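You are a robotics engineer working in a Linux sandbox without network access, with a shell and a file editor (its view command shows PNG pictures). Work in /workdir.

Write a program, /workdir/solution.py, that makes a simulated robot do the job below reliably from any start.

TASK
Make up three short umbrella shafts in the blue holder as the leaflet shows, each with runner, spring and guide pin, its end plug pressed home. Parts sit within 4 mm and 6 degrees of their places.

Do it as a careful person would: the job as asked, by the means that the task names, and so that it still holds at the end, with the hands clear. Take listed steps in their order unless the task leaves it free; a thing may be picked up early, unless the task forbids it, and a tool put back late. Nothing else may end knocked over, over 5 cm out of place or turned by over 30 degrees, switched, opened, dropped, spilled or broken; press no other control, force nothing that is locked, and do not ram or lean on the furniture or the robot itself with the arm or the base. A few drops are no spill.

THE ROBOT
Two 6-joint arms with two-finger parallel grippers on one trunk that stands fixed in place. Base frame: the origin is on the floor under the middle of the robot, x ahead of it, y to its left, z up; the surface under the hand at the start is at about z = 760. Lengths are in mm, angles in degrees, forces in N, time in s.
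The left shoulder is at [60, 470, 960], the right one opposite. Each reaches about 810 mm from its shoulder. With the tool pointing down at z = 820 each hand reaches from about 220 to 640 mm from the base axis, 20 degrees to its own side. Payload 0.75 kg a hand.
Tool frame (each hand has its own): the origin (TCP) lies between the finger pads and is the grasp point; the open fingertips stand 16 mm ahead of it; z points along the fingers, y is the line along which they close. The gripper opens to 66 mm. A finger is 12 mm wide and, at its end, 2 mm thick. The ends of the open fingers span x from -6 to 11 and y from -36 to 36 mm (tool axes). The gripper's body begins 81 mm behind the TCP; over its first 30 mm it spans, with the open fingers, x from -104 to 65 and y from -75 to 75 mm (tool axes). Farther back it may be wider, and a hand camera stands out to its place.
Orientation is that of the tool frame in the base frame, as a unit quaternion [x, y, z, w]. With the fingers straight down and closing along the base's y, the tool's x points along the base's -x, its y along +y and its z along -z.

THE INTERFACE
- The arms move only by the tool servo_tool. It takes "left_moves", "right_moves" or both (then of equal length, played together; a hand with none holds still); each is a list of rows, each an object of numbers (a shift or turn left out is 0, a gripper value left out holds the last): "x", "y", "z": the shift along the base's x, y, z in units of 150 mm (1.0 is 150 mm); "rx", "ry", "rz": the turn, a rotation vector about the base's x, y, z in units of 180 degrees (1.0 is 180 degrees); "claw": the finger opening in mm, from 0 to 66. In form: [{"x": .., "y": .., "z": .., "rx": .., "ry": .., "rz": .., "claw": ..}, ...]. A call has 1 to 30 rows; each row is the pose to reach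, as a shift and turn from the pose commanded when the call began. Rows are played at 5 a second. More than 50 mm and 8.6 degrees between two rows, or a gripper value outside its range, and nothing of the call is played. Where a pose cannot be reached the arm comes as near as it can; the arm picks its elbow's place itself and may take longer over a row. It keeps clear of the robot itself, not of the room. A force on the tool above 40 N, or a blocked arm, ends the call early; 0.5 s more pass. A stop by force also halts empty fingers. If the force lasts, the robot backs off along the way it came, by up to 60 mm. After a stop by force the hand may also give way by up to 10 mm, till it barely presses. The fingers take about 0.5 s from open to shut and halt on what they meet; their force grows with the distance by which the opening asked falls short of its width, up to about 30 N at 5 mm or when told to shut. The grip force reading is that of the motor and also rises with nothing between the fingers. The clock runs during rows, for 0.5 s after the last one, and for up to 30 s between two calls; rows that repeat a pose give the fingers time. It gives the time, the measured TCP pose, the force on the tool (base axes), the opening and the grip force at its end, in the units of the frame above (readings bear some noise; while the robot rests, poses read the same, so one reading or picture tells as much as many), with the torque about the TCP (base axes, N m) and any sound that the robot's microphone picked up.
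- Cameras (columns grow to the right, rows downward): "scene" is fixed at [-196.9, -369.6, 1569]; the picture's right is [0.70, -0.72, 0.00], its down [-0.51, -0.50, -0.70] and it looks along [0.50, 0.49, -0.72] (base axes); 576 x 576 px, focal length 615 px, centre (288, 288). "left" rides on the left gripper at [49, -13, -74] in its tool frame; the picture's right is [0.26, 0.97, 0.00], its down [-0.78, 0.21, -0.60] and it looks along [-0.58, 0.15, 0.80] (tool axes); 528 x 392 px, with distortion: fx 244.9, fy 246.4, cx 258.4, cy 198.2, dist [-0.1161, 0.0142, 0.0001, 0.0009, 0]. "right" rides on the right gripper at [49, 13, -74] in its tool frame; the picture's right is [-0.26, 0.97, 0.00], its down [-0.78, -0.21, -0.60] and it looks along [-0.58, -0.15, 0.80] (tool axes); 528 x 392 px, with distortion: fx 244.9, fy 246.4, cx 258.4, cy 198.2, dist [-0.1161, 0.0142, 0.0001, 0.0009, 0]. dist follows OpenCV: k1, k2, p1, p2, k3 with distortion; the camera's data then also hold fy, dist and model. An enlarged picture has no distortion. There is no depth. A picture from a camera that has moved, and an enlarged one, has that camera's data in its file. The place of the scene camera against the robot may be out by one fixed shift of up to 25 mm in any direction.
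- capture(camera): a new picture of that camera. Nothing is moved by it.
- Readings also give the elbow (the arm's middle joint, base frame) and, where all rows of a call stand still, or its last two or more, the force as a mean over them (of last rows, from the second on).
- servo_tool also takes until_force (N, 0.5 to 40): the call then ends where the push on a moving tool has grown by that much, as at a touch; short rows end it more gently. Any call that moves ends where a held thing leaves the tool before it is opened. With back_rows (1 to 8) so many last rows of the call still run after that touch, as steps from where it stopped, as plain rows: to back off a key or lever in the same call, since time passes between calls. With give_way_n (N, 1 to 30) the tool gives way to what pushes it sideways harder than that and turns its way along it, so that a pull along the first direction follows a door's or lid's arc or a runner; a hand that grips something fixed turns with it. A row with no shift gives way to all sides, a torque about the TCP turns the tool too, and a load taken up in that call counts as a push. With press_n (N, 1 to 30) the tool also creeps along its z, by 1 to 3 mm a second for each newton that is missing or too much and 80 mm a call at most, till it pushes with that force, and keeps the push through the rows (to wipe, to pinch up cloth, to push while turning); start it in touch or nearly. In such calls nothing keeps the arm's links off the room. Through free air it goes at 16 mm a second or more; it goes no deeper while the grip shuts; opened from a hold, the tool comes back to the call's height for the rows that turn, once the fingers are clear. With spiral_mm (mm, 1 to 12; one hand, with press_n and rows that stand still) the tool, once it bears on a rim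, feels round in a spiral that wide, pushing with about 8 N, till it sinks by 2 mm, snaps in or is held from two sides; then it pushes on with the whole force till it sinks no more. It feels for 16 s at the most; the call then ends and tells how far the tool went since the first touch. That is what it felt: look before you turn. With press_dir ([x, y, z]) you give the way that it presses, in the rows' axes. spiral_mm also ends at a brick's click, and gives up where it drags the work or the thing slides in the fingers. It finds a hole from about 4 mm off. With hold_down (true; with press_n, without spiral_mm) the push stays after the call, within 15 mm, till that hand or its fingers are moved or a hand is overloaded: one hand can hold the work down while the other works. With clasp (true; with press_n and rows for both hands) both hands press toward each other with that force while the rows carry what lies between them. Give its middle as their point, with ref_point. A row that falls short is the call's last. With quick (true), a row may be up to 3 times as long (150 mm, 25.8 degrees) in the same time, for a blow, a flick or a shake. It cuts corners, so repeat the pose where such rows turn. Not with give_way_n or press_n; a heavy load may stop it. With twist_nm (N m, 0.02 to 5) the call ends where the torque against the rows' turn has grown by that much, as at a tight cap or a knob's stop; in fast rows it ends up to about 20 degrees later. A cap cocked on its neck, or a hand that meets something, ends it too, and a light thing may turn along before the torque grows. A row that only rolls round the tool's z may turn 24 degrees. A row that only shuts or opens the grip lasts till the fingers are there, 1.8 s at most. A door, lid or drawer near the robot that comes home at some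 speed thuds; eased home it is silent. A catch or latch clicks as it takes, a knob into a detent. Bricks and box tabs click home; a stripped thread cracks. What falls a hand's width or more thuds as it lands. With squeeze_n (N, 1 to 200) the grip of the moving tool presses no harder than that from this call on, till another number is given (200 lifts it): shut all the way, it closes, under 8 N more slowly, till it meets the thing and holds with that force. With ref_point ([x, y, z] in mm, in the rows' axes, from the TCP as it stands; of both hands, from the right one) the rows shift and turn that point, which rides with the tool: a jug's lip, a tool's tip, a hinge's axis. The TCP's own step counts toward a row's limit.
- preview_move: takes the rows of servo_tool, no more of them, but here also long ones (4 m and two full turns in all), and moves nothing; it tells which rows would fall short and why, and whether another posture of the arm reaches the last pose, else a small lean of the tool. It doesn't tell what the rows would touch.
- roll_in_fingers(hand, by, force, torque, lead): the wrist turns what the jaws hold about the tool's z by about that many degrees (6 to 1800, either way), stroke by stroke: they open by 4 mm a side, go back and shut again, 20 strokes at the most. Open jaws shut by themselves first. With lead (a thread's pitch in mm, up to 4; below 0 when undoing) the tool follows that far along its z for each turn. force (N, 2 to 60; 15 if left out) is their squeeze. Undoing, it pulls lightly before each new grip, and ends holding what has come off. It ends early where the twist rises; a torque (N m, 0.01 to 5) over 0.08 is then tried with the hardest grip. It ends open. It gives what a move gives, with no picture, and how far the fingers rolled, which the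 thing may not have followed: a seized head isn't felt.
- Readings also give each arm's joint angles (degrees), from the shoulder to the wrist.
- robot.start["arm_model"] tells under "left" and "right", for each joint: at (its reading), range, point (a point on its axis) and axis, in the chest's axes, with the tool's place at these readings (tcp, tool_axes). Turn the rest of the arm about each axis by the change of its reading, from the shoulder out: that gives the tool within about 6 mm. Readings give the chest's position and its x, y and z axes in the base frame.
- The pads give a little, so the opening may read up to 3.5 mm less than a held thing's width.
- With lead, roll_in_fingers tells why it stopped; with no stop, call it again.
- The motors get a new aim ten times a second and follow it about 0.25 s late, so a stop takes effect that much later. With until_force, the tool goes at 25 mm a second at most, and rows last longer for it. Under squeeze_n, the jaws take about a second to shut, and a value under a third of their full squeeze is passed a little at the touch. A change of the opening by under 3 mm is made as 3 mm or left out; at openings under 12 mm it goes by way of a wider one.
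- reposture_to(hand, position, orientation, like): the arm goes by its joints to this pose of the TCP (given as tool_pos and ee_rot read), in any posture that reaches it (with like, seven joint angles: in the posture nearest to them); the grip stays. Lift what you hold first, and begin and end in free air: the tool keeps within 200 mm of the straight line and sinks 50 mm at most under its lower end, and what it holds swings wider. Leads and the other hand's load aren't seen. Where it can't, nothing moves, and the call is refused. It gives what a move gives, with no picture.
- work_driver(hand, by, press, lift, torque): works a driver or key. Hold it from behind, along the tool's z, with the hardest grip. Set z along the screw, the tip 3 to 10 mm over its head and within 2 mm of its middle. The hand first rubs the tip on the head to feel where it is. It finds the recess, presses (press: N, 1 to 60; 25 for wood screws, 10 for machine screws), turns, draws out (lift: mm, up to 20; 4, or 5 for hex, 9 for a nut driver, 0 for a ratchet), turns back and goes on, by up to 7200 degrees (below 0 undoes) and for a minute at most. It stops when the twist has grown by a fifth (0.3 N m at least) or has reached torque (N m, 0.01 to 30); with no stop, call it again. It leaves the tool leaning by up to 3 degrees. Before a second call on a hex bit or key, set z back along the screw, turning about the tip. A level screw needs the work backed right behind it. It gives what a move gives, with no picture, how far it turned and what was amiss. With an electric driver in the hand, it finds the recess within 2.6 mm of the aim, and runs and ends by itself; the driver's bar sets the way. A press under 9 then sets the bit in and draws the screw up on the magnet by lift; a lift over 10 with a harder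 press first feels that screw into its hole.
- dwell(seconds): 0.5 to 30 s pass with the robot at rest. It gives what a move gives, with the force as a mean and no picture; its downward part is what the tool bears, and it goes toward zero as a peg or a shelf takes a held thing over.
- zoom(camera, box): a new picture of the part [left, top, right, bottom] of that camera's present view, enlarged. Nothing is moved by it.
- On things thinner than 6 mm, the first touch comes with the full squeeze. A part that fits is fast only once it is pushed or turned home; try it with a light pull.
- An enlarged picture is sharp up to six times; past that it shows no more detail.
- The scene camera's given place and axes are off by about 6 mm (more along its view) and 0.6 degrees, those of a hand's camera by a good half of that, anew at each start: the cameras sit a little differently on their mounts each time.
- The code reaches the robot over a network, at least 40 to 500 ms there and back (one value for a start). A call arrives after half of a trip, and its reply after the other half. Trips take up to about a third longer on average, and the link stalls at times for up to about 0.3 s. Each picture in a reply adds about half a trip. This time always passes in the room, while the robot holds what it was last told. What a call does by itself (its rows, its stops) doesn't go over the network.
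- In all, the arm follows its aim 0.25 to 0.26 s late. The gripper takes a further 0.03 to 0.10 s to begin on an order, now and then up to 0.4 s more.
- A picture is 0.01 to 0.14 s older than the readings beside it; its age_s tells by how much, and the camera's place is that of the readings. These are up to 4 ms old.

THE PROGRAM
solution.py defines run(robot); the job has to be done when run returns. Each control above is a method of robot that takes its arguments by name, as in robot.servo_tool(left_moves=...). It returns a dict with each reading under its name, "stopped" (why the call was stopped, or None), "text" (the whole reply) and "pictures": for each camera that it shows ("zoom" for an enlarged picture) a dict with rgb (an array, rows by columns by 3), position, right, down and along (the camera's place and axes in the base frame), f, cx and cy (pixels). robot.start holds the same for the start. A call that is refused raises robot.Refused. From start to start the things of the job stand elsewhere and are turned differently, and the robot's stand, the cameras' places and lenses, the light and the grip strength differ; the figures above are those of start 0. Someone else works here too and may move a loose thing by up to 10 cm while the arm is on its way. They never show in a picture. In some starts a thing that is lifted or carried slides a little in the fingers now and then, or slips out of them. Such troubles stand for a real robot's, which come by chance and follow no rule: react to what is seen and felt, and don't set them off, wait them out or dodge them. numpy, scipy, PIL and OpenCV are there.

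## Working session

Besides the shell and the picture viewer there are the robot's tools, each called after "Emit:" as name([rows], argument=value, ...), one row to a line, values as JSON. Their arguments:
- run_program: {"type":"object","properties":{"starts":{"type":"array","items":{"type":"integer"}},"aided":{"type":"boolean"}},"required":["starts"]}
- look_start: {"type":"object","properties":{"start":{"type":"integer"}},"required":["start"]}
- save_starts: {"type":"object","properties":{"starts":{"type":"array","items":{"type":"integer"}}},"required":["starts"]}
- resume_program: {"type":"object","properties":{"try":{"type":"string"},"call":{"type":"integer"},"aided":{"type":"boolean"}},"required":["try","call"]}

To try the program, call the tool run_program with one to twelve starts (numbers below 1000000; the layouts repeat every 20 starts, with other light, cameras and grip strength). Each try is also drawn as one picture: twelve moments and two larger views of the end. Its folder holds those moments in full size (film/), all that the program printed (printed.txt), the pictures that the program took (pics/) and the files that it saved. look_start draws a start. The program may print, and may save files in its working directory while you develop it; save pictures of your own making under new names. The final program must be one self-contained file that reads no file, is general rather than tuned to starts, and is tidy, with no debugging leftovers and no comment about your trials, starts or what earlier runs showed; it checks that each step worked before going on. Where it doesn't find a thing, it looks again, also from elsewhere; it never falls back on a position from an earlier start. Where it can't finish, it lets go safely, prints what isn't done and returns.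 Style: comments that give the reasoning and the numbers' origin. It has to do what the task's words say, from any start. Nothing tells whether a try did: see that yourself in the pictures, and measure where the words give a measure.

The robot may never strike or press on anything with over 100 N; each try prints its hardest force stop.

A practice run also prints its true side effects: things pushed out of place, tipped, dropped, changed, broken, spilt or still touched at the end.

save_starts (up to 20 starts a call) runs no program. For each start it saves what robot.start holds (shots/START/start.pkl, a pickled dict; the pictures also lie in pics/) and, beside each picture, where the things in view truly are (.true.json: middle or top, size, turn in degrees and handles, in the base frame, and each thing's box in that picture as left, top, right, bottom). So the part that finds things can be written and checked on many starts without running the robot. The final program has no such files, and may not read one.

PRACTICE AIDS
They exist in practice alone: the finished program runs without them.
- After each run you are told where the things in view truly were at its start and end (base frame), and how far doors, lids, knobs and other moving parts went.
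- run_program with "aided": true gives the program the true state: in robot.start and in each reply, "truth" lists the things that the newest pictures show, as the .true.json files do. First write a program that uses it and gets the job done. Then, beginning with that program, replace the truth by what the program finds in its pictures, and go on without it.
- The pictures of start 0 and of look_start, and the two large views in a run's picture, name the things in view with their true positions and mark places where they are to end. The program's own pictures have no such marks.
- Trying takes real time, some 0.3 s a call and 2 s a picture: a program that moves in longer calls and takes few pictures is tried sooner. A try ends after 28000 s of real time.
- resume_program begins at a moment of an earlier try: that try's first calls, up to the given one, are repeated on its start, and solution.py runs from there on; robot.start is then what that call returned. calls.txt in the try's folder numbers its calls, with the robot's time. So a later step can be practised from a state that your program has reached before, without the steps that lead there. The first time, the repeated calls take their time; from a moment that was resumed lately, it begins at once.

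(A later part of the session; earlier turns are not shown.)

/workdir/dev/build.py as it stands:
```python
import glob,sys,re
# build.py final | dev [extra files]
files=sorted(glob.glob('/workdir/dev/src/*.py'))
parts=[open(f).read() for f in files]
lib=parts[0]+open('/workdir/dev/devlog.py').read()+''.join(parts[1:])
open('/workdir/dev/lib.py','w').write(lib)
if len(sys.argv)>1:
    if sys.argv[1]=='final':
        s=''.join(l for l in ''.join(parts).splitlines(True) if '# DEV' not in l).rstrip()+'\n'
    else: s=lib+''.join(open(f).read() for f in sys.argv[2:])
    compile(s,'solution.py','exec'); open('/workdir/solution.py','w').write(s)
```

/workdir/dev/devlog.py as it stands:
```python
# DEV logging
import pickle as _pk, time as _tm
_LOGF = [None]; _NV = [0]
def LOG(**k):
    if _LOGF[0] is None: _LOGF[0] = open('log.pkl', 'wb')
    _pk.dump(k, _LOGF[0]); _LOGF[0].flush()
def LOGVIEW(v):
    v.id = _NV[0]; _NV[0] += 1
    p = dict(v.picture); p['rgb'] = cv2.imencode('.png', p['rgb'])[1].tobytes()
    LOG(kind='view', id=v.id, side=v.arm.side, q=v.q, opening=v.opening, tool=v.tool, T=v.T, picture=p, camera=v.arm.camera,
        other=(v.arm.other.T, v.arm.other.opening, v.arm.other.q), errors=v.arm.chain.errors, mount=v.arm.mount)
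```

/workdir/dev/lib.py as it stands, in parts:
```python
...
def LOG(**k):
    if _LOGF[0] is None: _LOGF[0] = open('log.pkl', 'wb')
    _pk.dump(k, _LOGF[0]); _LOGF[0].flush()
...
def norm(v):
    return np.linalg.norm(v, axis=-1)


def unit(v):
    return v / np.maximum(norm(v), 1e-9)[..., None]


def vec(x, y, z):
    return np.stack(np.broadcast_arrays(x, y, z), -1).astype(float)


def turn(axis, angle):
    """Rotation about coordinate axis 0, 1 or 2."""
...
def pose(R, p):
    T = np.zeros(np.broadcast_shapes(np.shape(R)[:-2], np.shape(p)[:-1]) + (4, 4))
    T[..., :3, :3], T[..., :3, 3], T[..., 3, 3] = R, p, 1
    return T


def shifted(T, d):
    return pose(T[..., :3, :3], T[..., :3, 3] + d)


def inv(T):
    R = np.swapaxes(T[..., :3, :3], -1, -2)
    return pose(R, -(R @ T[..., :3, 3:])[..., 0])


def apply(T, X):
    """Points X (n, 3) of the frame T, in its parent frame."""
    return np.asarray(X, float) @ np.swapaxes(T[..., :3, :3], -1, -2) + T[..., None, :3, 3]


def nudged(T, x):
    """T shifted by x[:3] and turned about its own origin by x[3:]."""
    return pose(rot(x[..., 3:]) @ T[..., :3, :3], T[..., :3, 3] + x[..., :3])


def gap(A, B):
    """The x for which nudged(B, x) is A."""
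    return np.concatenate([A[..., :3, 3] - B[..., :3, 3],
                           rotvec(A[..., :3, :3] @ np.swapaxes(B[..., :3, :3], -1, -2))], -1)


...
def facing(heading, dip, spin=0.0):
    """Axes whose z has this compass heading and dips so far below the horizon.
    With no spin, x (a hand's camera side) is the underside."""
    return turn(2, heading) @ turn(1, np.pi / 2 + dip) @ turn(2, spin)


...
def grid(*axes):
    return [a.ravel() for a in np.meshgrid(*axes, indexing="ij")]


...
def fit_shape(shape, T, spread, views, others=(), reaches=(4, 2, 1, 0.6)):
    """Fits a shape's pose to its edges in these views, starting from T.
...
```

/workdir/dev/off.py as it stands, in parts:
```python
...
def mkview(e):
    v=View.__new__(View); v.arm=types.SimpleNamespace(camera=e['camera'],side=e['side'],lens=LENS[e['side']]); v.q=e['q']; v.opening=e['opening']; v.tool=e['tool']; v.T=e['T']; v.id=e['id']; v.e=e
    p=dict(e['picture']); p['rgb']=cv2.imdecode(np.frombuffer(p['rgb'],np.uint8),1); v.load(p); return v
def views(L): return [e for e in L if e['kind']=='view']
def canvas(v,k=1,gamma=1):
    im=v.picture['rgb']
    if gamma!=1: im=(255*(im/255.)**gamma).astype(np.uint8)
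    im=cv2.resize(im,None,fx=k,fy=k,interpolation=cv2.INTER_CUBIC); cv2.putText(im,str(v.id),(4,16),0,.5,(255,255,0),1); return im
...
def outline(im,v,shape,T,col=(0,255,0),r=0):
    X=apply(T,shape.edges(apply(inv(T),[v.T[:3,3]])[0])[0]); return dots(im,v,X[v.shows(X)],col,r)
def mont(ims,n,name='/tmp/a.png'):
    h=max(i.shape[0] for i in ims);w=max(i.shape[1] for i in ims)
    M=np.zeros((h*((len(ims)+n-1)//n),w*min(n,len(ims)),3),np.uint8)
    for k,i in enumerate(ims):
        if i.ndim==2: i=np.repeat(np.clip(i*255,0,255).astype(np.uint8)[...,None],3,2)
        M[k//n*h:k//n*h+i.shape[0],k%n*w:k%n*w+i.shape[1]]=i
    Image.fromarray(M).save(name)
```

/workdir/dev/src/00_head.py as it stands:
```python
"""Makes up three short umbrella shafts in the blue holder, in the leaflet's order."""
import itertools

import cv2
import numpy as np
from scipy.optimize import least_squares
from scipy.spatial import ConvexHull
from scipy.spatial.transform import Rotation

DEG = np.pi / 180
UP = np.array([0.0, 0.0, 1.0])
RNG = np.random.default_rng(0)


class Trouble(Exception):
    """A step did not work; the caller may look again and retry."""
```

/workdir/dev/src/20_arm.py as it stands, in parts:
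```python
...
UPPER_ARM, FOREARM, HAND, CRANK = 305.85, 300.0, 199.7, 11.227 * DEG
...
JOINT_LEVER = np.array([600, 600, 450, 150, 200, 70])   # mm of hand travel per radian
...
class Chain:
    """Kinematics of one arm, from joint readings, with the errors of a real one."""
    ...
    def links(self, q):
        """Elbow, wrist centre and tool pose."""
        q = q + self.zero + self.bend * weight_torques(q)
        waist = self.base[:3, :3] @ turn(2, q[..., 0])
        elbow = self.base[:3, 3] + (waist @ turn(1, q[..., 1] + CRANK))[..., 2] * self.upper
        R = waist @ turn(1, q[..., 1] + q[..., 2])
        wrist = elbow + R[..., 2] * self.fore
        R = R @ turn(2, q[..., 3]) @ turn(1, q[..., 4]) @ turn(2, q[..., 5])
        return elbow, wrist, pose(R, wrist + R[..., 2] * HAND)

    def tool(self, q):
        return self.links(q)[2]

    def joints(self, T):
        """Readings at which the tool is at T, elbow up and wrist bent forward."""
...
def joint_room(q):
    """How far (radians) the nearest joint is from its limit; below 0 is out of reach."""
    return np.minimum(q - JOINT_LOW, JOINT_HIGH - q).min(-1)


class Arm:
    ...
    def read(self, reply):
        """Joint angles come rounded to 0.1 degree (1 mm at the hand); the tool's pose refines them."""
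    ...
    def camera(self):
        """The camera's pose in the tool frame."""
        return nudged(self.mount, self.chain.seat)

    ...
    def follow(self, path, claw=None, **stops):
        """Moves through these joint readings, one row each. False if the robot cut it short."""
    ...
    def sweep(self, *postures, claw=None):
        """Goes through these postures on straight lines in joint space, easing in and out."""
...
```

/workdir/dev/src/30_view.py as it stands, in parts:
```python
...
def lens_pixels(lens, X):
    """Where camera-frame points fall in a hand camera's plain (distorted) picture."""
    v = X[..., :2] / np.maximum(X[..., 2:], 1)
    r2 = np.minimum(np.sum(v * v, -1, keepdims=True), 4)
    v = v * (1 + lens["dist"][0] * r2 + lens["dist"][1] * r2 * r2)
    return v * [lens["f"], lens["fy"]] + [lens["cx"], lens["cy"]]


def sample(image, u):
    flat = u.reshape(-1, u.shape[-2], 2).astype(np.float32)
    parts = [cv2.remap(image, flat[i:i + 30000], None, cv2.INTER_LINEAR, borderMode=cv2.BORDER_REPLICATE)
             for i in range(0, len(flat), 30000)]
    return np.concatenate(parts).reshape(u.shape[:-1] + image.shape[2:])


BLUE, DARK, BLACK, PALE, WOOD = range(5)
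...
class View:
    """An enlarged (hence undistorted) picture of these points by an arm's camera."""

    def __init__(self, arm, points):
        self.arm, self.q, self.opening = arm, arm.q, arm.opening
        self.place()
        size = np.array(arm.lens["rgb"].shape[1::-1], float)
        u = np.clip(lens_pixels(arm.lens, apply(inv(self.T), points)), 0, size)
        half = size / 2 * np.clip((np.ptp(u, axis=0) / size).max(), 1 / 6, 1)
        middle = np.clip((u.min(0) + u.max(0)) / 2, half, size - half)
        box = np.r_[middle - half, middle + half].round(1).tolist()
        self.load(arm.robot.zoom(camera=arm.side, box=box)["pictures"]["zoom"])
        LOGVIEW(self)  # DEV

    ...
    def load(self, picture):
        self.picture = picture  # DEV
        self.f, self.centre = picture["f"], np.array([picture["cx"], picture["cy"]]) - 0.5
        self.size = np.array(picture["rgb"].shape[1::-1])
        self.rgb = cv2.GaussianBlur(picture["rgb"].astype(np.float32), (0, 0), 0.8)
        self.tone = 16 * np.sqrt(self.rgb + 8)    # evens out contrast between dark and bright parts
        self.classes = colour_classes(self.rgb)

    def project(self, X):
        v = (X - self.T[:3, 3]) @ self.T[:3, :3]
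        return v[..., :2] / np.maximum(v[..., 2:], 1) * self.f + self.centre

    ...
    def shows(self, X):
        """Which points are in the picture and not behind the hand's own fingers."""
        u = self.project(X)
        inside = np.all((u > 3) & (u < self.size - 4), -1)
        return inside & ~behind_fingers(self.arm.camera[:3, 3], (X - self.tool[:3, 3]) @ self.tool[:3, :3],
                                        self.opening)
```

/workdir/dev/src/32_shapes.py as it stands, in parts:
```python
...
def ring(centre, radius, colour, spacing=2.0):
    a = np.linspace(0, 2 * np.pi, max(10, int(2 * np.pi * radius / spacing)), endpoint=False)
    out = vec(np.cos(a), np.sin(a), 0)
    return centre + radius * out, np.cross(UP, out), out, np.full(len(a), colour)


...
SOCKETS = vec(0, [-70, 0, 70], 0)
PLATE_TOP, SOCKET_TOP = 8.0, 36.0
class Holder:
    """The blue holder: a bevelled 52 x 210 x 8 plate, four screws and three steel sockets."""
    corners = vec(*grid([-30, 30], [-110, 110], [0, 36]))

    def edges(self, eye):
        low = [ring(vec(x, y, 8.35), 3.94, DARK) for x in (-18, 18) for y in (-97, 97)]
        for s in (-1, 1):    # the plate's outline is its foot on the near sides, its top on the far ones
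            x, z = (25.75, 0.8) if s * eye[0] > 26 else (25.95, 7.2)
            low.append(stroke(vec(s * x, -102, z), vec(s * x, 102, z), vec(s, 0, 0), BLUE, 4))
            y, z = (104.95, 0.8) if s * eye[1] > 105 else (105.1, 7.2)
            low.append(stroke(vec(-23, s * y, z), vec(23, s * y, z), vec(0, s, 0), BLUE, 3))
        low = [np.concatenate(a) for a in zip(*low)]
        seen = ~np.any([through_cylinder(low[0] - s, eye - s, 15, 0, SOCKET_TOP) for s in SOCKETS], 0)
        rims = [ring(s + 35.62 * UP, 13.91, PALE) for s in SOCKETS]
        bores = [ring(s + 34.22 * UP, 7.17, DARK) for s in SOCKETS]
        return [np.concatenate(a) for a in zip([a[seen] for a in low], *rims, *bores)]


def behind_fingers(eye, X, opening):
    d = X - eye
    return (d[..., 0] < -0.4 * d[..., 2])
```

```bash
cd /workdir/dev; python3 - <<'E'
import re
p='src/20_arm.py'; s=open(p).read()
s=s.replace('''        """Elbow, wrist centre and tool pose."""''','''        """Poses of the forearm (at the wrist's centre) and of the tool."""''')
s=s.replace('''        R = waist @ turn(1, q[..., 1] + q[..., 2])
        wrist = elbow + R[..., 2] * self.fore
        R = R @ turn(2, q[..., 3]) @ turn(1, q[..., 4]) @ turn(2, q[..., 5])
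        return elbow, wrist, pose(R, wrist + R[..., 2] * HAND)''','''        fore = waist @ turn(1, q[..., 1] + q[..., 2]) @ turn(2, q[..., 3])
        wrist = elbow + fore[..., 2] * self.fore
        R = fore @ turn(1, q[..., 4]) @ turn(2, q[..., 5])
        return pose(fore, wrist), pose(R, wrist + R[..., 2] * HAND)''')
s=s.replace("return self.links(q)[2]","return self.links(q)[1]")
open(p,'w').write(s)
p='src/00_head.py'; s=open(p).read()
s=s.replace("import itertools\n","import functools\nimport itertools\n")
open(p,'w').write(s)
p='src/32_shapes.py'; s=open(p).read()
s=s[:s.index("def behind_fingers")]
open(p,'w').write(s)
p='src/30_view.py'; s=open(p).read()
s=s.replace('''behind_fingers(self.arm.camera[:3, 3], (X - self.tool[:3, 3]) @ self.tool[:3, :3],
                                        self.opening)''','''behind_fingers((X - self.tool[:3, 3]) @ self.tool[:3, :3], self.arm.camera[:3, 3],
                                        self.opening)''')
open(p,'w').write(s)
E
cat > src/15_solid.py <<'E'
# ------------------------------------------------------------------ solids

class Solid:
    """A convex body, for collision checks and for what it hides from a camera."""

    def __init__(self, points):
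        self.hull = ConvexHull(points)
        self.corners = self.hull.points[self.hull.vertices]
        self.faces = np.unique(self.hull.equations.round(4), axis=0).astype(np.float32)
        self.middle = (self.corners.min(0) + self.corners.max(0)) / 2
        self.radius = norm(self.corners - self.middle).max()

    def heights(self, X):
        """How far points are outside each face."""
        return X.astype(np.float32) @ self.faces[:, :3].T + self.faces[:, 3]

    def crossed(self, X, eye):
        a, b = self.heights(X), self.heights(eye)
        t = a / np.where(a == b, 1e-9, a - b)
        return (np.where(a > 0, t, 0).max(-1) < np.where(b > 0, t, 1).min(-1)) & ~np.any((a > 0) & (b > 0), -1)

    @functools.cache
    def skin(self, spacing):
        """Points all over the surface."""
        points = [self.corners]
        for triangle in self.hull.points[self.hull.simplices]:
            n = int(1.5 * norm(triangle - np.roll(triangle, 1, 0)).max() / spacing) + 1
            i, j = np.triu_indices(n + 1)
            points.append(vec(i, j - i, n - j) @ triangle / n)
        points = np.concatenate(points)
        return points[np.unique(np.floor(points / spacing), axis=0, return_index=True)[1]]


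def box(x, y, z):
    return Solid(vec(*grid(x, y, z)))


# The hand in the tool frame, and the forearm from the wrist's centre, as the
# other hand's camera shows them. A finger's y counts outward from its pad.
FINGER = np.vstack([vec(*grid([-6, 11], [0, 3], [16])), vec(*grid([-25, 25], [0, 42], [-55, -81]))])
PALM = [box([-104, 65], [-75, 75], [-140, -81]), box([35, 70], [-35, 35], [-100, -62]),
        box([-45, 45], [-45, 45], [-230, -140])]
FOREARM_BODY = box([-35, 35], [-40, 40], [-320, 30])


@functools.cache
def fingers(opening):
    return [Solid((FINGER + [0, opening / 2, 0]) * [1, s, 1]) for s in (-1, 1)]


def behind_fingers(X, eye, opening):
    return np.any([finger.crossed(X, eye) for finger in fingers(round(opening))], 0)


E
cat > src/40_plan.py <<'E'
# ---------------------------------------------------------------- planning
FAR = 40.0         # clearances are not told apart beyond this
TRAVEL_ROOM = 14   # kept on free moves: the arm strays by up to half of it


class Thing:
    """A shape at a pose on the bench."""

    def __init__(self, shape, T):
        self.shape, self.T = shape, T

    def skin(self):
        return apply(self.T, self.shape.skin)

    def hides(self, X, eye):
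        R, p = self.T[:3, :3], self.T[:3, 3]
        return np.any([solid.crossed((X - p) @ R, (eye - p) @ R) for solid in self.shape.solids], 0)


class Fixture:
    """A shape that is only to be kept clear of."""

    def __init__(self, solids, spacing):
        self.solids, self.skin = solids, np.concatenate([s.skin(spacing) for s in solids])


def distances(solid, T, cloud, floor=True):
    """For each pose T of a solid, its distance from a cloud of points and from the bench top."""
    nearest = np.full(len(T), FAR)
    if floor:
        nearest = np.minimum(nearest, apply(T, solid.corners)[..., 2].min(1))
    middle = apply(T, [solid.middle])[:, 0]
    apart = np.sum(middle ** 2, 1)[:, None] - 2 * middle @ cloud.T + np.sum(cloud ** 2, 1)
    i, j = np.nonzero(apart < (solid.radius + FAR) ** 2)
    local = np.einsum("nk,nkl->nl", cloud[j] - T[i, :3, 3], T[i, :3, :3])
    np.minimum.at(nearest, i, solid.heights(local).max(1).astype(float))
    return nearest


def between(a, b):
    """Postures on the joint-space line from a to b, about 12 mm of hand travel apart."""
    return np.linspace(a, b, int(norm((b - a) * JOINT_LEVER) / 12) + 2)


class Worker(Arm):
    """An arm that knows what is on the bench and finds its own ways and viewpoints."""

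    def __init__(self, robot, side, things):
        super().__init__(robot, side)
        self.things = things

    def bodies(self, q, opening=None):
        """The arm's solids, each with its pose at these readings."""
        forearm, T = self.chain.links(q)
        hand = PALM + fingers(round(self.opening if opening is None else opening))
        return [(FOREARM_BODY, forearm)] + [(solid, T) for solid in hand]

    def skin(self):
        return np.concatenate([apply(T, solid.skin(20)) for solid, T in self.bodies(self.q)])

    def hides(self, X, eye):
        return np.any([solid.crossed((X - T[:3, 3]) @ T[:3, :3], (eye - T[:3, 3]) @ T[:3, :3])
                       for solid, T in self.bodies(self.q)], 0)

    def cloud(self, *ignored):
        return np.concatenate([t.skin() for t in self.things if t is not self.held and t not in ignored])

    def room(self, q, cloud, opening=None, loaded=True, floor=True):
        """Clearance of the arm, and of what it holds, in each of these postures."""
        bodies = self.bodies(q, opening)
        if self.held and loaded:
            bodies += [(solid, self.chain.tool(q) @ self.hold) for solid in self.held.shape.solids]
        return np.min([distances(solid, T, cloud, floor) for solid, T in bodies], 0)

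    def meets_other(self, q, opening=None):
        return self.room(q, self.other.skin(), opening, floor=False) < 28

    def route(self, goal, opening=None, around_other=True):
        """Postures that lead to the goal without touching anything, or None."""
        cloud, ends = self.cloud(), np.array([self.q, goal])
        at_ends = self.room(ends, cloud, opening) - 1

        def free(a, b):
            q = between(a, b)
            # Close to a cramped end there cannot be more room than that end has.
            need = np.minimum(np.min(at_ends + 0.1 * norm((q[:, None] - ends) * JOINT_LEVER), 1), TRAVEL_ROOM)
            return all(np.all(self.room(q[part], cloud, opening) >= need[part])
                       and not (around_other and self.meets_other(q[part], opening).any())
                       for part in (slice(1, None, 5), slice(1, None)))

        if free(*ends):
            return [goal]
        # Detours: both ends raised and drawn back toward the shoulder, or one posture in between.
        T = self.chain.tool(ends)
        back = unit((self.chain.base[:3, 3] - T[:, :3, 3]) * [1, 1, 0])
        ways = [self.chain.joints(shifted(T, back * b + UP * np.maximum(z - T[:, 2, 3:], 0)))
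                for z in (120, 180, 240, 300) for b in (0, 60, 120)]
        middle = self.chain.tool(ends[0] + (goal - ends[0]) * RNG.uniform(0.1, 0.9, (80, 6)))
        ways += list(self.chain.joints(shifted(middle, RNG.normal([-40, 0, 70], 70, (80, 3))))[:, None])
        ways = [np.vstack([self.q, way, goal]) for way in ways if joint_room(way).min() > 0]
        for way in sorted(ways, key=lambda w: norm(np.diff(w, axis=0) * JOINT_LEVER).sum()):
            if all(free(a, b) for a, b in zip(way, way[1:])):
                return list(way[1:])
        return None

    def go(self, goals, claw=None):
        """Goes to the first of these postures that it finds a way to, and tells which."""
        for index, goal in enumerate(goals[:6]):
            way = self.route(goal, claw)
            if way:
                if not self.sweep(*way, claw=claw):
                    raise Trouble(f"the {self.side} arm was stopped on its way")
                return index
        raise Trouble(f"no free way for the {self.side} arm")

    def park(self):
        """Draws back to its own side, high and near the shoulder."""
        self.go(np.radians([[self.sign * waist, -20, 105, 0, 70, 0] for waist in (15, 0, 30)]))

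    def viewpoints(self, points, distance, elevation=(20, 88), count=4000, share=1.0, subject=()):
        """Reachable postures from which this share of the points is seen, and their eyes."""
        centre = (points.min(0) + points.max(0)) / 2
        ahead = centre - self.chain.base[:3, 3]
        R = facing(np.arctan2(ahead[1], ahead[0]) + RNG.uniform(-80, 80, count) * DEG,
                   RNG.uniform(elevation[0], elevation[1] + 25, count) * DEG, RNG.normal(0, 35, count) * DEG)
        # The band of the picture that lies above the fingertips.
        sight = unit(vec(RNG.uniform(-0.4, -0.05, count), RNG.uniform(-0.3, 0.3, count), 1))
        local = self.camera[:3, 3] + sight * RNG.uniform(*distance, (count, 1))
        T = pose(R, centre - (R @ local[..., None])[..., 0])
        q, eye = self.chain.joints(T), (T @ self.camera)[:, :3, 3]
        rise = np.degrees(np.arcsin(unit(eye - centre)[:, 2]))
        keep = (joint_room(q) > 2 * DEG) & (rise > elevation[0]) & (rise < elevation[1])
        q, T, eye = q[keep], T[keep], eye[keep]
        u = lens_pixels(self.lens, apply(inv(T @ self.camera), points))
        seen = np.all((u > 12) & (u < np.array(self.lens["rgb"].shape[1::-1]) - 12), -1)
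        seen &= ~behind_fingers(apply(inv(T), points), self.camera[:3, 3], self.opening)
        keep = seen.mean(1) >= share
        q, eye, seen = q[keep], eye[keep], seen[keep]
        for thing in self.things + [self.other]:
            if thing not in subject and thing is not self.held:
                seen &= ~thing.hides(points, eye[:, None])
        keep = seen.mean(1) >= share
        return q[keep], eye[keep]

    def go_best(self, q, cost, room=TRAVEL_ROOM):
        """Goes to the cheapest of these postures that has room."""
        q, cloud = q[np.argsort(cost)], self.cloud()
        for first in range(0, len(q), 30):
            batch = q[first:first + 30]
            batch = batch[(self.room(batch, cloud) > room) & ~self.meets_other(batch)]
            if len(batch):
                return self.go(batch)
        raise Trouble(f"no room for the {self.side} hand's camera")

    def travel(self, q):
        return norm((q - self.q) * JOINT_LEVER)


E
cat > src/45_calib.py <<'E'
# ------------------------------------------------------------- calibration
# The bench frame is the holder's. The joint readings are off by degrees, but
# steadily so: a few looks at the holder from different postures measure that.

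def find_plate(view):
    """The best match to a blue 52 x 210 rectangle on the bench top: its score and pose."""
    X = vec(np.arange(-250, 251, 2.0)[:, None], np.arange(-350, 351, 2.0), PLATE_TOP)
    blue = sample(view.classes[..., BLUE].copy(), view.project(X)) * view.shows(X)
    patch = vec(np.arange(-90, 91, 2.0)[:, None], np.arange(-130, 131, 2.0), 0)
    matches = []
    for yaw in np.arange(-24, 25, 2) * DEG:
        outside = (np.abs(patch @ turn(2, yaw))[..., :2] - [26, 105]).max(-1)
        plate, border = outside < 0, (outside > 3) & (outside < 16)
        score = cv2.filter2D(blue, -1, plate / plate.sum() - border / border.sum(), borderType=cv2.BORDER_CONSTANT)
        matches.append((score.max(), pose(turn(2, yaw), X.reshape(-1, 3)[score.argmax()] * [1, 1, 0])))
    return max(matches, key=lambda match: match[0])


def sight_holder(arm, view, T):
    """Fits the holder, roughly at T, and adds the result to the arm's calibration."""
    T, info, share = fit_shape(HOLDER, T, [5, 5, 10, 4 * DEG, 4 * DEG, 2 * DEG], [view],
                               reaches=(8, 6, 3, 2, 1, 0.6))
    LOG(kind='holder', view=view.id, T=T, info=info, share=share)  # DEV
    if share < 0.62:
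        return False
    cover = np.linalg.inv(info) + np.diag([0.06] * 3 + [0.04 * DEG] * 3) ** 2    # plus the readings' noise
    arm.sightings.append((view.q, inv(view.T) @ T, np.linalg.cholesky(np.linalg.inv(cover)).T))
    misfit = arm.calibrate()
    LOG(kind='calib', side=arm.side, misfit=misfit, errors=arm.chain.errors, shoulder=arm.shoulder)  # DEV
    if misfit.max() > 9:
        del arm.sightings[misfit.argmax()]
        arm.calibrate()
    return True


def find_holder(arm):
    """Looks about until the whole holder is in one picture."""
    places = itertools.cycle(vec([0, 60, 0, 0, -60], [30, 30, -130, 160, 0], 0))
    for _ in range(10):
        view = View(arm)
        score, T = find_plate(view)
        # A plate that runs on behind a finger could be taken for one a socket further along.
        if score > 0.5 and view.shows(apply(T, HOLDER.marks)).all() and sight_holder(arm, view, T):
            return
        marks = HOLDER.marks * [1.6, 1.25, 1] + (T[:3, 3] if score > 0.2 else next(places))
        q, _ = arm.viewpoints(marks, (280, 380), (55, 88), subject=arm.things)
        arm.go_best(q, arm.travel(q), room=FAR - 1)
    raise Trouble("the blue holder was not found")


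def calibrate(arm):
    find_holder(arm)
    for _ in range(16):
        if len(arm.sightings) >= 8:
            return
        sure = len(arm.sightings) >= 3
        q, eye = arm.viewpoints(HOLDER.marks * (1 if sure else 1.15), (130 if sure else 220, 300), (28, 88),
                                count=8000, subject=arm.things)
        # Choose the posture whose sighting would tell most about the errors.
        scale = np.hstack([np.tile(norm(eye)[:, None] / 1000, 3), np.full((len(q), 3), 0.1 * DEG)])
        seen = inv(arm.chain.tool(q) @ arm.camera)
        varied = [Chain(arm.shoulder, arm.chain.errors + e) for e in np.diag(Chain.SPREAD) * 1e-3]
        J = np.stack([gap(c.tool(q) @ nudged(arm.mount, c.seat) @ seen, np.eye(4)) / scale / 1e-3 for c in varied], 2)
        gain = np.linalg.slogdet(np.eye(6) + J @ np.linalg.inv(arm.knowledge) @ np.swapaxes(J, 1, 2))[1]
        arm.go_best(q, arm.travel(q) / 400 - gain, room=25 if sure else FAR - 1)
        view = View(arm, HOLDER.marks * (1.1 if sure else 1.5))
        sight_holder(arm, view, np.eye(4) if len(arm.sightings) >= 4 else find_plate(view)[1])
    raise Trouble(f"the {arm.side} arm's sightings of the holder do not agree")


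E
python3 - <<'E'
p='/workdir/dev/src/32_shapes.py'; s=open(p).read()
s=s.replace('''    corners = vec(*grid([-30, 30], [-110, 110], [0, 36]))
''','''    marks = np.vstack([vec(*grid([-27, 27], np.linspace(-106, 106, 5), [4])), SOCKETS + SOCKET_TOP * UP])
    solids = [box([-26, 26], [-105, 105], [0, PLATE_TOP])] + [
        Solid(np.vstack([ring(s + z * UP, 14, 0, 7)[0] for z in (PLATE_TOP, SOCKET_TOP)])) for s in SOCKETS]
    skin = np.concatenate([solid.skin(5) for solid in solids])
''')
s=s.rstrip()+"\n\n\nHOLDER = Holder()\n\n\n"
open(p,'w').write(s)
p='/workdir/dev/src/30_view.py'; s=open(p).read()
s=s.replace('''    def __init__(self, arm, points):''','''    def __init__(self, arm, points=None):''')
s=s.replace('''        u = np.clip(lens_pixels(arm.lens, apply(inv(self.T), points)), 0, size)
''','''        u = np.clip([0 * size, size] if points is None else lens_pixels(arm.lens, apply(inv(self.T), points)), 0, size)
''')
open(p,'w').write(s)
E
cat > x1.py <<'E'
def look(arm, pts, dist, elev, az=None, tag='', share=1.0, subject=None):
    try:
        q, eye = arm.viewpoints(pts, dist, elev, count=10000, share=share, subject=arm.things if subject is None else subject)
        d = unit((eye - pts.mean(0)) * [1, 1, 0])
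        cost = arm.travel(q) / 1000 + norm(eye - pts.mean(0)) / 100
        if az is not None: cost = cost - 10 * d @ vec(np.cos(az * DEG), np.sin(az * DEG), 0)
        arm.go_best(q, cost)
        v = View(arm, pts); LOG(kind='tag', view=v.id, tag=tag, pts=pts)
    except Trouble as e: print(tag, e)

def run(robot):
    LOG(kind='start', start={k: v for k, v in robot.start.items() if k != 'pictures'})
    truth = robot.start['truth']
    things = [Thing(HOLDER, np.eye(4)),
              Thing(Fixture([Solid(np.vstack([vec(*grid([-45, 170], [110, 500], [0])), vec(*grid([55, 170], [110, 500], [300]))])),
                             box([80, 400], [-600, 0], [0, 60]), box([-180, 40], [-400, 330], [0, 35]), box([-20, 50], [-290, -140], [0, 56])], 15), np.eye(4))]
    L, R = Worker(robot, 'left', things), Worker(robot, 'right', things)
    L.other, R.other = R, L
    t = _tm.time()
    up = L.chain.joints(shifted(L.T, [-40, 0, 40])); L.sweep(up); L.park()
    calibrate(R); R.park()
    L.shoulder = L.shoulder + R.chain.errors[:3]; L.chain = Chain(L.shoulder)
    calibrate(L); L.park()
    for a in (L, R):
        e = a.chain.errors; print(a.side, a.calibrate().round(1), e[:3].round(1), (e[3:17] / DEG).round(2), e[17:22].round(1), (e[22:] / DEG).round(2))
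    print('time', _tm.time() - t)
    a, b = L.chain.base[:3, 3], R.chain.base[:3, 3]
    Rz = turn(2, np.arctan2(-(a - b)[0], (a - b)[1])); W = pose(Rz, ((a + b) / 2) * [1, 1, 0] - Rz @ [60, 0, 760]); print(norm(a - b), a, b)
    LOG(kind='frame', W=W)
    def where(n): return [apply(W, [t['centre']])[0] for t in truth if t['name'].endswith(n)]
    cube = lambda c, x, y, z: c + vec(*grid([-x, x], [-y, y], [-z, z]))
    sh = sorted(where('shaft'), key=lambda p: p[0]); sp = sorted(where('spring'), key=lambda p: p[0])
    for el, az in (((75, 88), None), ((25, 40), 180), ((25, 45), 90), ((35, 60), -90)):
        look(L, cube(sh[1], 55, 78, 10), (150, 260), el, az, 'shaftrest', .7)
        for dy in (-70, 35, 70):
            v = View(L, cube(sh[0] + [0, dy, 0], 12, 20, 12)); LOG(kind='tag', view=v.id, tag='shaft')
    for el, az in (((50, 70), 180), ((10, 30), 180), ((20, 50), -120)):
        look(L, cube(vec(20, 300, 100), 40, 170, 100), (280, 450), el, az, 'leaflet', .4)
    L.park()
    look(R, cube(vec(50, 140, 120), 80, 10, 120), (280, 450), (5, 30), -90, 'leaflet', .4); View(R)
    for el, az in (((75, 88), None), ((25, 40), 180), ((25, 45), -90)):
        look(R, cube(sp[1], 55, 66, 10), (150, 260), el, az, 'springrest', .7)
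        for dy in (-55, 55):
            v = View(R, cube(sp[0] + [0, dy, 0], 12, 16, 8)); LOG(kind='tag', view=v.id, tag='spring')
    pins = sorted(where('pin'), key=lambda p: p[1])
    for el, az in (((70, 88), None), ((12, 25), 180), ((15, 35), -120)):
        look(R, cube(pins[1], 17, 66, 28), (120, 260), el, az, 'pinblock', .7)
        v = View(R, cube(pins[1] + [0, 0, 10], 8, 8, 18)); LOG(kind='tag', view=v.id, tag='pin')
    for n in ('runner', 'plug'):
        for p in sorted(where(n), key=lambda p: p[1])[:2]:
            for el, az in (((70, 88), None), ((15, 30), 180), ((35, 50), -120)):
                look(R, cube(p, 14, 14, 14), (100, 200), el, az, n)
    # the hands
    for A, B in ((L, R),):
        B.park()
        for k, spin in enumerate((0, 45, 90, -45, -90, 135)):
            q = A.chain.joints(pose(facing(-50 * DEG, 70 * DEG, 0), [-120, 60, 150])); q[5] = (spin + 40) * DEG * (1 if spin < 130 else -.77)
            A.go([q])
            pts = cube(vec(-140, 80, 220), 60, 60, 80)
            if k == 0: look(B, pts, (330, 420), (-12, 12), -90, 'hand', .7, subject=things + [A])
            for claw in (66, 20):
                A.follow([A.q] * 3, claw)
                v = View(B, apply(A.T, vec(*grid([-100, 70], [-70, 70], [-200, 20])))); LOG(kind='tag', view=v.id, tag='hand')
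            v = View(B, apply(A.T, vec(*grid([-30, 30], [-30, 30], [-70, 20])))); LOG(kind='tag', view=v.id, tag='finger')
            v = View(B, apply(A.T, vec(*grid([-10, 10], [-10, 10], [-20, 20])))); LOG(kind='tag', view=v.id, tag='tip')
        for claw in (66, 40, 20, 0):
            for C in (A, B):
                C.follow([C.q] * 3, claw); v = View(C); LOG(kind='tag', view=v.id, tag='own')
    print('time', _tm.time() - t)
E
python3 build.py dev x1.py; python3 -c "
import lib" ; python3 - <<'E'
import pickle
d=pickle.load(open('/workdir/shots/0/start.pkl','rb')); print(d.keys())
for s in range(20):
    d=pickle.load(open(f'/workdir/shots/{s}/start.pkl','rb')); print(s,d['left_tool_pos'],d['right_tool_pos'],d['left_joint angles'],d['right_joint angles'])
E
```

```text
dict_keys(['stopped', 'text', 't', 'left_tool_pos', 'left_ee_rot', 'left_force', 'left_torque', 'left_opening', 'left_finger_force', 'left_joint angles', 'left_elbow', 'right_tool_pos', 'right_ee_rot', 'right_force', 'right_torque', 'right_opening', 'right_finger_force', 'right_joint angles', 'right_elbow', 'chest position', 'chest axes', 'pictures', 'arm_model'])
0 [330.4, 123.4, 1046.4] [314.9, -159.8, 1065.0] [52.0, 16.6, 0.0, 70.3, 0.1, 93.9, 51.6] [50.6, 9.0, 0.0, 77.6, 0.0, 94.4, 50.3]
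1 [306.7, 175.4, 1063.5] [267.2, -109.4, 1077.1] [50.0, 5.4, 0.0, 82.7, 0.1, 92.9, 49.8] [60.1, 12.1, 0.0, 71.0, 0.0, 97.8, 59.8]
2 [328.2, 130.2, 1056.8] [260.9, -123.1, 1074.0] [51.7, 15.3, 0.0, 70.3, 0.0, 95.3, 51.5] [59.9, 8.8, 0.0, 76.2, 0.1, 95.8, 59.7]
3 [283.9, 49.2, 1040.4] [341.2, -306.5, 1010.9] [61.9, 25.3, 0.0, 58.1, 0.2, 97.7, 61.6] [30.2, -5.0, 0.0, 105.3, 0.1, 80.6, 30.0]
4 [347.5, 232.1, 1078.2] [345.5, -68.8, 1021.0] [39.6, 3.3, 0.0, 82.5, 0.1, 95.0, 39.4] [54.6, 29.0, 0.0, 55.8, 0.1, 96.3, 54.2]
5 [310.5, 169.0, 1065.5] [317.8, -152.4, 1031.7] [50.3, 6.9, 0.0, 80.4, 0.0, 93.6, 50.0] [50.9, 10.3, 0.0, 82.2, 0.2, 88.3, 50.5]
6 [332.0, 118.6, 1025.1] [377.2, -174.9, 981.2] [52.2, 17.6, 0.0, 73.0, 0.2, 90.4, 51.9] [42.9, 16.2, 0.0, 83.4, 0.2, 81.4, 42.5]
7 [373.8, 185.3, 1010.4] [334.5, -110.4, 1041.2] [42.2, 13.6, 0.0, 81.7, 0.0, 85.8, 42.0] [52.6, 19.5, 0.0, 66.9, 0.0, 94.5, 52.4]
8 [264.9, 114.5, 1073.7] [276.3, -80.9, 1065.2] [60.0, 10.9, 0.0, 73.3, 0.1, 96.8, 59.8] [60.9, 18.3, 0.0, 64.4, 0.1, 98.2, 60.4]
9 [272.4, 96.6, 1057.8] [334.9, -110.1, 981.2] [60.4, 14.6, 0.0, 71.2, -0.1, 95.1, 60.3] [52.7, 20.1, 0.0, 77.6, 0.0, 83.2, 52.4]
10 [307.3, 174.7, 1095.8] [331.8, -116.6, 981.2] [50.0, 6.2, 0.0, 75.4, 0.0, 99.3, 49.8] [52.4, 18.6, 0.0, 79.9, 0.0, 82.4, 52.1]
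11 [374.0, 184.1, 982.0] [336.8, -101.4, 1028.2] [42.3, 14.4, 0.0, 85.9, 0.0, 80.5, 42.1] [53.1, 21.3, 0.0, 66.7, 0.1, 93.0, 52.8]
12 [280.2, 67.2, 1065.0] [385.5, -254.6, 1064.8] [61.3, 21.8, 0.0, 58.9, 0.1, 100.4, 61.0] [33.5, 6.7, 0.0, 80.7, 0.0, 93.6, 33.3]
13 [379.2, 262.4, 1027.5] [351.9, -13.6, 979.4] [33.0, 4.9, 0.0, 90.1, 0.1, 85.9, 32.7] [57.4, 43.1, 0.0, 39.0, 0.0, 99.0, 57.2]
14 [389.1, 226.3, 1043.2] [330.2, -122.2, 981.4] [36.6, 10.4, 0.0, 79.8, -0.1, 90.7, 36.4] [52.2, 17.6, 0.0, 81.4, 0.0, 82.0, 51.8]
15 [344.2, 73.1, 1001.7] [299.3, -187.5, 1078.5] [54.4, 27.6, 0.0, 61.8, 0.0, 91.7, 54.0] [49.7, 2.8, 0.0, 83.1, 0.1, 95.1, 49.4]
16 [372.1, 188.8, 1001.9] [332.4, -116.7, 1033.7] [42.0, 13.0, 0.0, 84.2, 0.1, 83.7, 41.7] [52.3, 18.0, 0.0, 70.8, 0.0, 92.1, 52.0]
17 [326.6, 133.2, 1022.9] [372.2, -188.2, 1024.5] [51.6, 14.6, 0.0, 77.9, 0.0, 88.6, 51.3] [42.1, 12.8, 0.0, 80.1, 0.0, 88.1, 41.9]
18 [405.7, 249.3, 1008.9] [333.6, -112.7, 981.8] [32.5, 11.0, 0.0, 85.6, 0.0, 84.4, 32.3] [52.6, 19.4, 0.0, 78.5, 0.0, 82.8, 52.3]
19 [334.2, 111.3, 1015.7] [334.0, -112.2, 1028.0] [52.6, 19.3, 0.0, 72.3, 0.1, 89.5, 52.3] [52.6, 18.9, 0.0, 70.5, -0.1, 91.4, 52.4]
```

```bash
cd /workdir/dev; python3 - <<'E'
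p='x1.py'; s=open(p).read()
s=s.replace("    up = L.chain.joints(shifted(L.T, [-40, 0, 40])); L.sweep(up); L.park()\n","    for a in (L, R): a.sweep(np.radians([a.sign * 15, -20, 105, 0, 70, 0]))\n")
open(p,'w').write(s)
E
python3 build.py dev x1.py
```

```text
(no output)
```

Emit:
run_program(starts=[0], aided=true)

```text
start 0: the program crashed; ended at 152 s after 60 calls; force stops 0; side effects: none; picture: runs/005_start0/film.png
truly, at the start (base frame, mm): short shaft middle [266.0, 257.0, 780.0], turned -4.0 degrees; wide runner middle [348.0, 98.0, 776.0], turned 176.0 degrees; short spring middle [283.0, -237.0, 780.0], turned 5.0 degrees; white guide pin middle [411.0, -139.0, 790.0], turned -84.0 degrees; short shaft middle [303.0, 254.0, 780.0], turned -4.0 degrees; wide runner middle [349.0, 17.0, 776.0], turned 81.0 degrees; short spring middle [320.0, -233.0, 780.0], turned 5.0 degrees; white guide pin middle [416.0, -183.0, 790.0], turned -84.0 degrees; short shaft middle [340.0, 252.0, 780.0], turned -4.0 degrees; wide runner middle [334.0, -77.0, 776.0], turned -177.0 degrees; short spring middle [357.0, -230.0, 780.0], turned 5.0 degrees; white guide pin middle [420.0, -228.0, 790.0], turned -84.0 degrees; grey end plug middle [264.0, 119.0, 769.0], turned 133.0 degrees; grey end plug middle [308.0, 3.0, 769.0], turned -171.0 degrees; grey end plug middle [282.0, -138.0, 769.0], turned -179.0 degrees; wooden plug block middle [272.0, 30.0, 768.0], turned -90.0 degrees
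truly, at the end (base frame, mm): short shaft middle [266.0, 257.0, 780.0], turned -4.0 degrees; wide runner middle [348.0, 98.0, 776.0], turned 176.0 degrees; short spring middle [283.0, -237.0, 780.0], turned 5.0 degrees; white guide pin middle [411.0, -139.0, 790.0], turned -84.0 degrees; short shaft middle [303.0, 254.0, 780.0], turned -4.0 degrees; wide runner middle [349.0, 17.0, 776.0], turned 81.0 degrees; short spring middle [320.0, -233.0, 780.0], turned 5.0 degrees; white guide pin middle [416.0, -183.0, 790.0], turned -84.0 degrees; short shaft middle [340.0, 252.0, 780.0], turned -4.0 degrees; wide runner middle [334.0, -77.0, 776.0], turned -177.0 degrees; short spring middle [357.0, -230.0, 780.0], turned 5.0 degrees; white guide pin middle [420.0, -228.0, 790.0], turned -84.0 degrees; grey end plug middle [264.0, 119.0, 769.0], turned 133.0 degrees; grey end plug middle [308.0, 3.0, 769.0], turned -171.0 degrees; grey end plug middle [282.0, -138.0, 769.0], turned -179.0 degrees; wooden plug block middle [272.0, 30.0, 768.0], turned -90.0 degrees
solution.py:383: RuntimeWarning: divide by zero encountered in divide
  ramp((g - b) / (r - b + 3), 0.42, 0.54) * ramp(warmth, 0.1, 0.18)], -1).astype(np.float32)
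Traceback (most recent call last):
  File "solution.py", line 814, in run
    calibrate(L); L.park()
    ~~~~~~~~~^^^
  File "solution.py", line 789, in calibrate
    raise Trouble(f"the {arm.side} arm's sightings of the holder do not agree")
<run_path>.Trouble: the left arm's sightings of the holder do not agree
```

```bash
cd /workdir/dev; cat > t2.py <<'E'
from off import *
L=load(sys.argv[1]); V={e['id']:e for e in views(L)}; ims=[]
for e in L:
    if e['kind']=='holder':
        v=mkview(V[e['view']]); print(v.id,v.arm.side,round(e['share'],2),gap(e['T'],np.eye(4))/([1]*3+[DEG]*3),np.sqrt(np.diag(np.linalg.inv(e['info'])))/([1]*3+[DEG]*3),np.degrees(v.q).round())
        ims.append(cv2.resize(outline(canvas(v),v,HOLDER,e['T'],r=1),None,fx=.6,fy=.6,interpolation=cv2.INTER_AREA))
    if e['kind']=='calib': print('   ',e['misfit'])
mont(ims,6)
E
python3 t2.py 5
```

```text
1 right 0.94 [-15.62  16.53 -16.84  -1.73  -0.78   1.81] [0.33 0.57 1.04 0.43 0.51 0.18] [44. 16. 83.  6. 67. 39.]
    [0.23]
2 right 0.99 [16.14 -4.48  6.73 -0.46 -2.14 -2.09] [0.26 0.11 0.26 0.18 0.36 0.16] [  71.   26.  102.  -71.   32. -139.]
    [0.78 0.53]
3 right 0.84 [-5.03 11.15  9.4   0.32  1.2   0.24] [0.39 0.46 0.38 0.15 0.29 0.16] [  26.   44.   61.   52.   70. -146.]
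    [1.71 1.72 1.06]
4 right 0.85 [-1.16 -2.29 -1.23 -0.06  0.03  0.15] [0.17 0.1  0.12 0.11 0.24 0.14] [ 69.  54.  54. -46.  74.  71.]
    [2.06 2.37 1.75 1.45]
5 right 0.8 [ 0.38 -1.48 -1.72 -0.28 -0.27  0.08] [0.22 0.19 0.18 0.1  0.2  0.12] [  50.   21.  119.  141.   25. -116.]
    [2.28 2.6  2.15 1.07 2.14]
6 right 0.86 [ 0.31  0.03 -0.4  -0.06  0.03 -0.14] [0.07 0.3  0.21 0.1  0.18 0.05] [  38.   17.  111.   58.   29. -149.]
    [2.34 2.55 2.12 1.36 2.34 1.24]
7 right 0.96 [ 0.04  0.12  0.04  0.16 -0.11 -0.01] [0.09 0.05 0.14 0.1  0.18 0.06] [47. 48. 60. 25. 64.  1.]
    [2.32 2.65 2.04 1.42 2.36 1.31 0.87]
8 right 0.94 [-0.    0.25  0.17  0.1  -0.16  0.02] [0.07 0.07 0.12 0.1  0.16 0.05] [51. 49. 55. -3. 68. 38.]
    [2.32 2.73 1.78 1.55 2.34 1.49 1.2  1.55]
10 left 0.93 [  5.31   0.81 -11.65   0.66  -3.81  -2.19] [0.69 1.01 1.47 0.52 0.74 0.31] [-37.  -5. 107. -26.  59.  16.]
    [0.77]
11 left 0.46 [25.08 -0.72 10.83 -2.21  0.61 -1.49] [0.72 0.27 0.33 0.25 0.42 0.47] [-79.  46.  69.  52.  73. -98.]
12 left 0.23 [ 32.52 -14.39   4.96   2.2   -1.68   1.2 ] [1.25 0.39 0.59 0.41 0.82 0.72] [-79.  41.  81.  58.  66. -87.]
13 left 0.21 [ 36.8  -12.03   2.7    2.19  -2.53   0.93] [1.18 0.3  0.61 0.4  0.81 0.67] [-82.  42.  74.  55.  77. -83.]
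14 left 0.48 [28.15 -1.39  9.87 -2.91 -0.06 -2.23] [0.76 0.27 0.37 0.28 0.45 0.49] [-81.  50.  60.  52.  84. -77.]
15 left 0.47 [27.18 -2.33  8.83 -2.18  0.2  -1.11] [0.74 0.25 0.39 0.29 0.42 0.47] [-79.  43.  73.  50.  73. -94.]
16 left 0.46 [27.66 -3.4   7.48 -1.18 -0.06  0.23] [0.71 0.23 0.42 0.32 0.45 0.49] [-78.  45.  67.  48.  80. -88.]
17 left 0.45 [32.15 -5.69 11.03 -1.65  0.99 -0.43] [0.88 0.32 0.38 0.31 0.39 0.65] [-84.  40.  79.  58.  74. -91.]
18 left 0.24 [ 36.57 -17.7    0.15   1.28  -3.51  -0.26] [1.08 0.34 0.66 0.42 0.76 0.66] [-78.  36.  87.  58.  63. -89.]
19 left 0.35 [ 31.43 -10.86   7.11   2.13  -5.89   4.5 ] [1.1  0.37 0.53 0.35 0.63 0.64] [ -81.   35.   87.   49.   69. -105.]
20 left 0.4 [23.61 -7.24  8.99  0.22 -5.39  2.52] [0.68 0.33 0.33 0.31 0.48 0.56] [ -80.   36.   90.   64.   55. -108.]
21 left 0.38 [32.82 -9.97  6.94  0.7  -7.1   2.57] [0.91 0.36 0.45 0.37 0.56 0.65] [-81.  43.  75.  52.  79. -92.]
22 left 0.23 [ 24.81 -19.27   3.91  -2.53  -7.36  -1.64] [1.07 0.65 0.83 0.39 0.66 0.55] [-77.  48.  64.  45.  71. -95.]
23 left 0.45 [20.21 -1.58 11.43 -0.66 -5.31  0.34] [0.74 0.24 0.38 0.4  0.54 0.67] [-79.  47.  65.  45.  80. -91.]
24 left 0.35 [34.03 -0.97  4.32 -0.35 -0.67  1.39] [0.83 0.22 0.43 0.31 0.45 0.54] [-79.  47.  65.  49.  72. -95.]
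25 left 0.24 [ 30.59 -13.54  -2.89  -1.97   0.57  -0.55] [1.12 0.59 0.77 0.35 1.13 0.53] [-78.  52.  56.  50.  78. -80.]
26 left 0.46 [23.2   0.05 11.48 -0.35  1.48  1.85] [0.73 0.2  0.33 0.24 0.34 0.47] [-82.  49.  63.  53.  75. -99.]/workdir/dev/lib.py:383: RuntimeWarning: divide by zero encountered in divide
  ramp((g - b) / (r - b + 3), 0.42, 0.54) * ramp(warmth, 0.1, 0.18)], -1).astype(np.float32)
```

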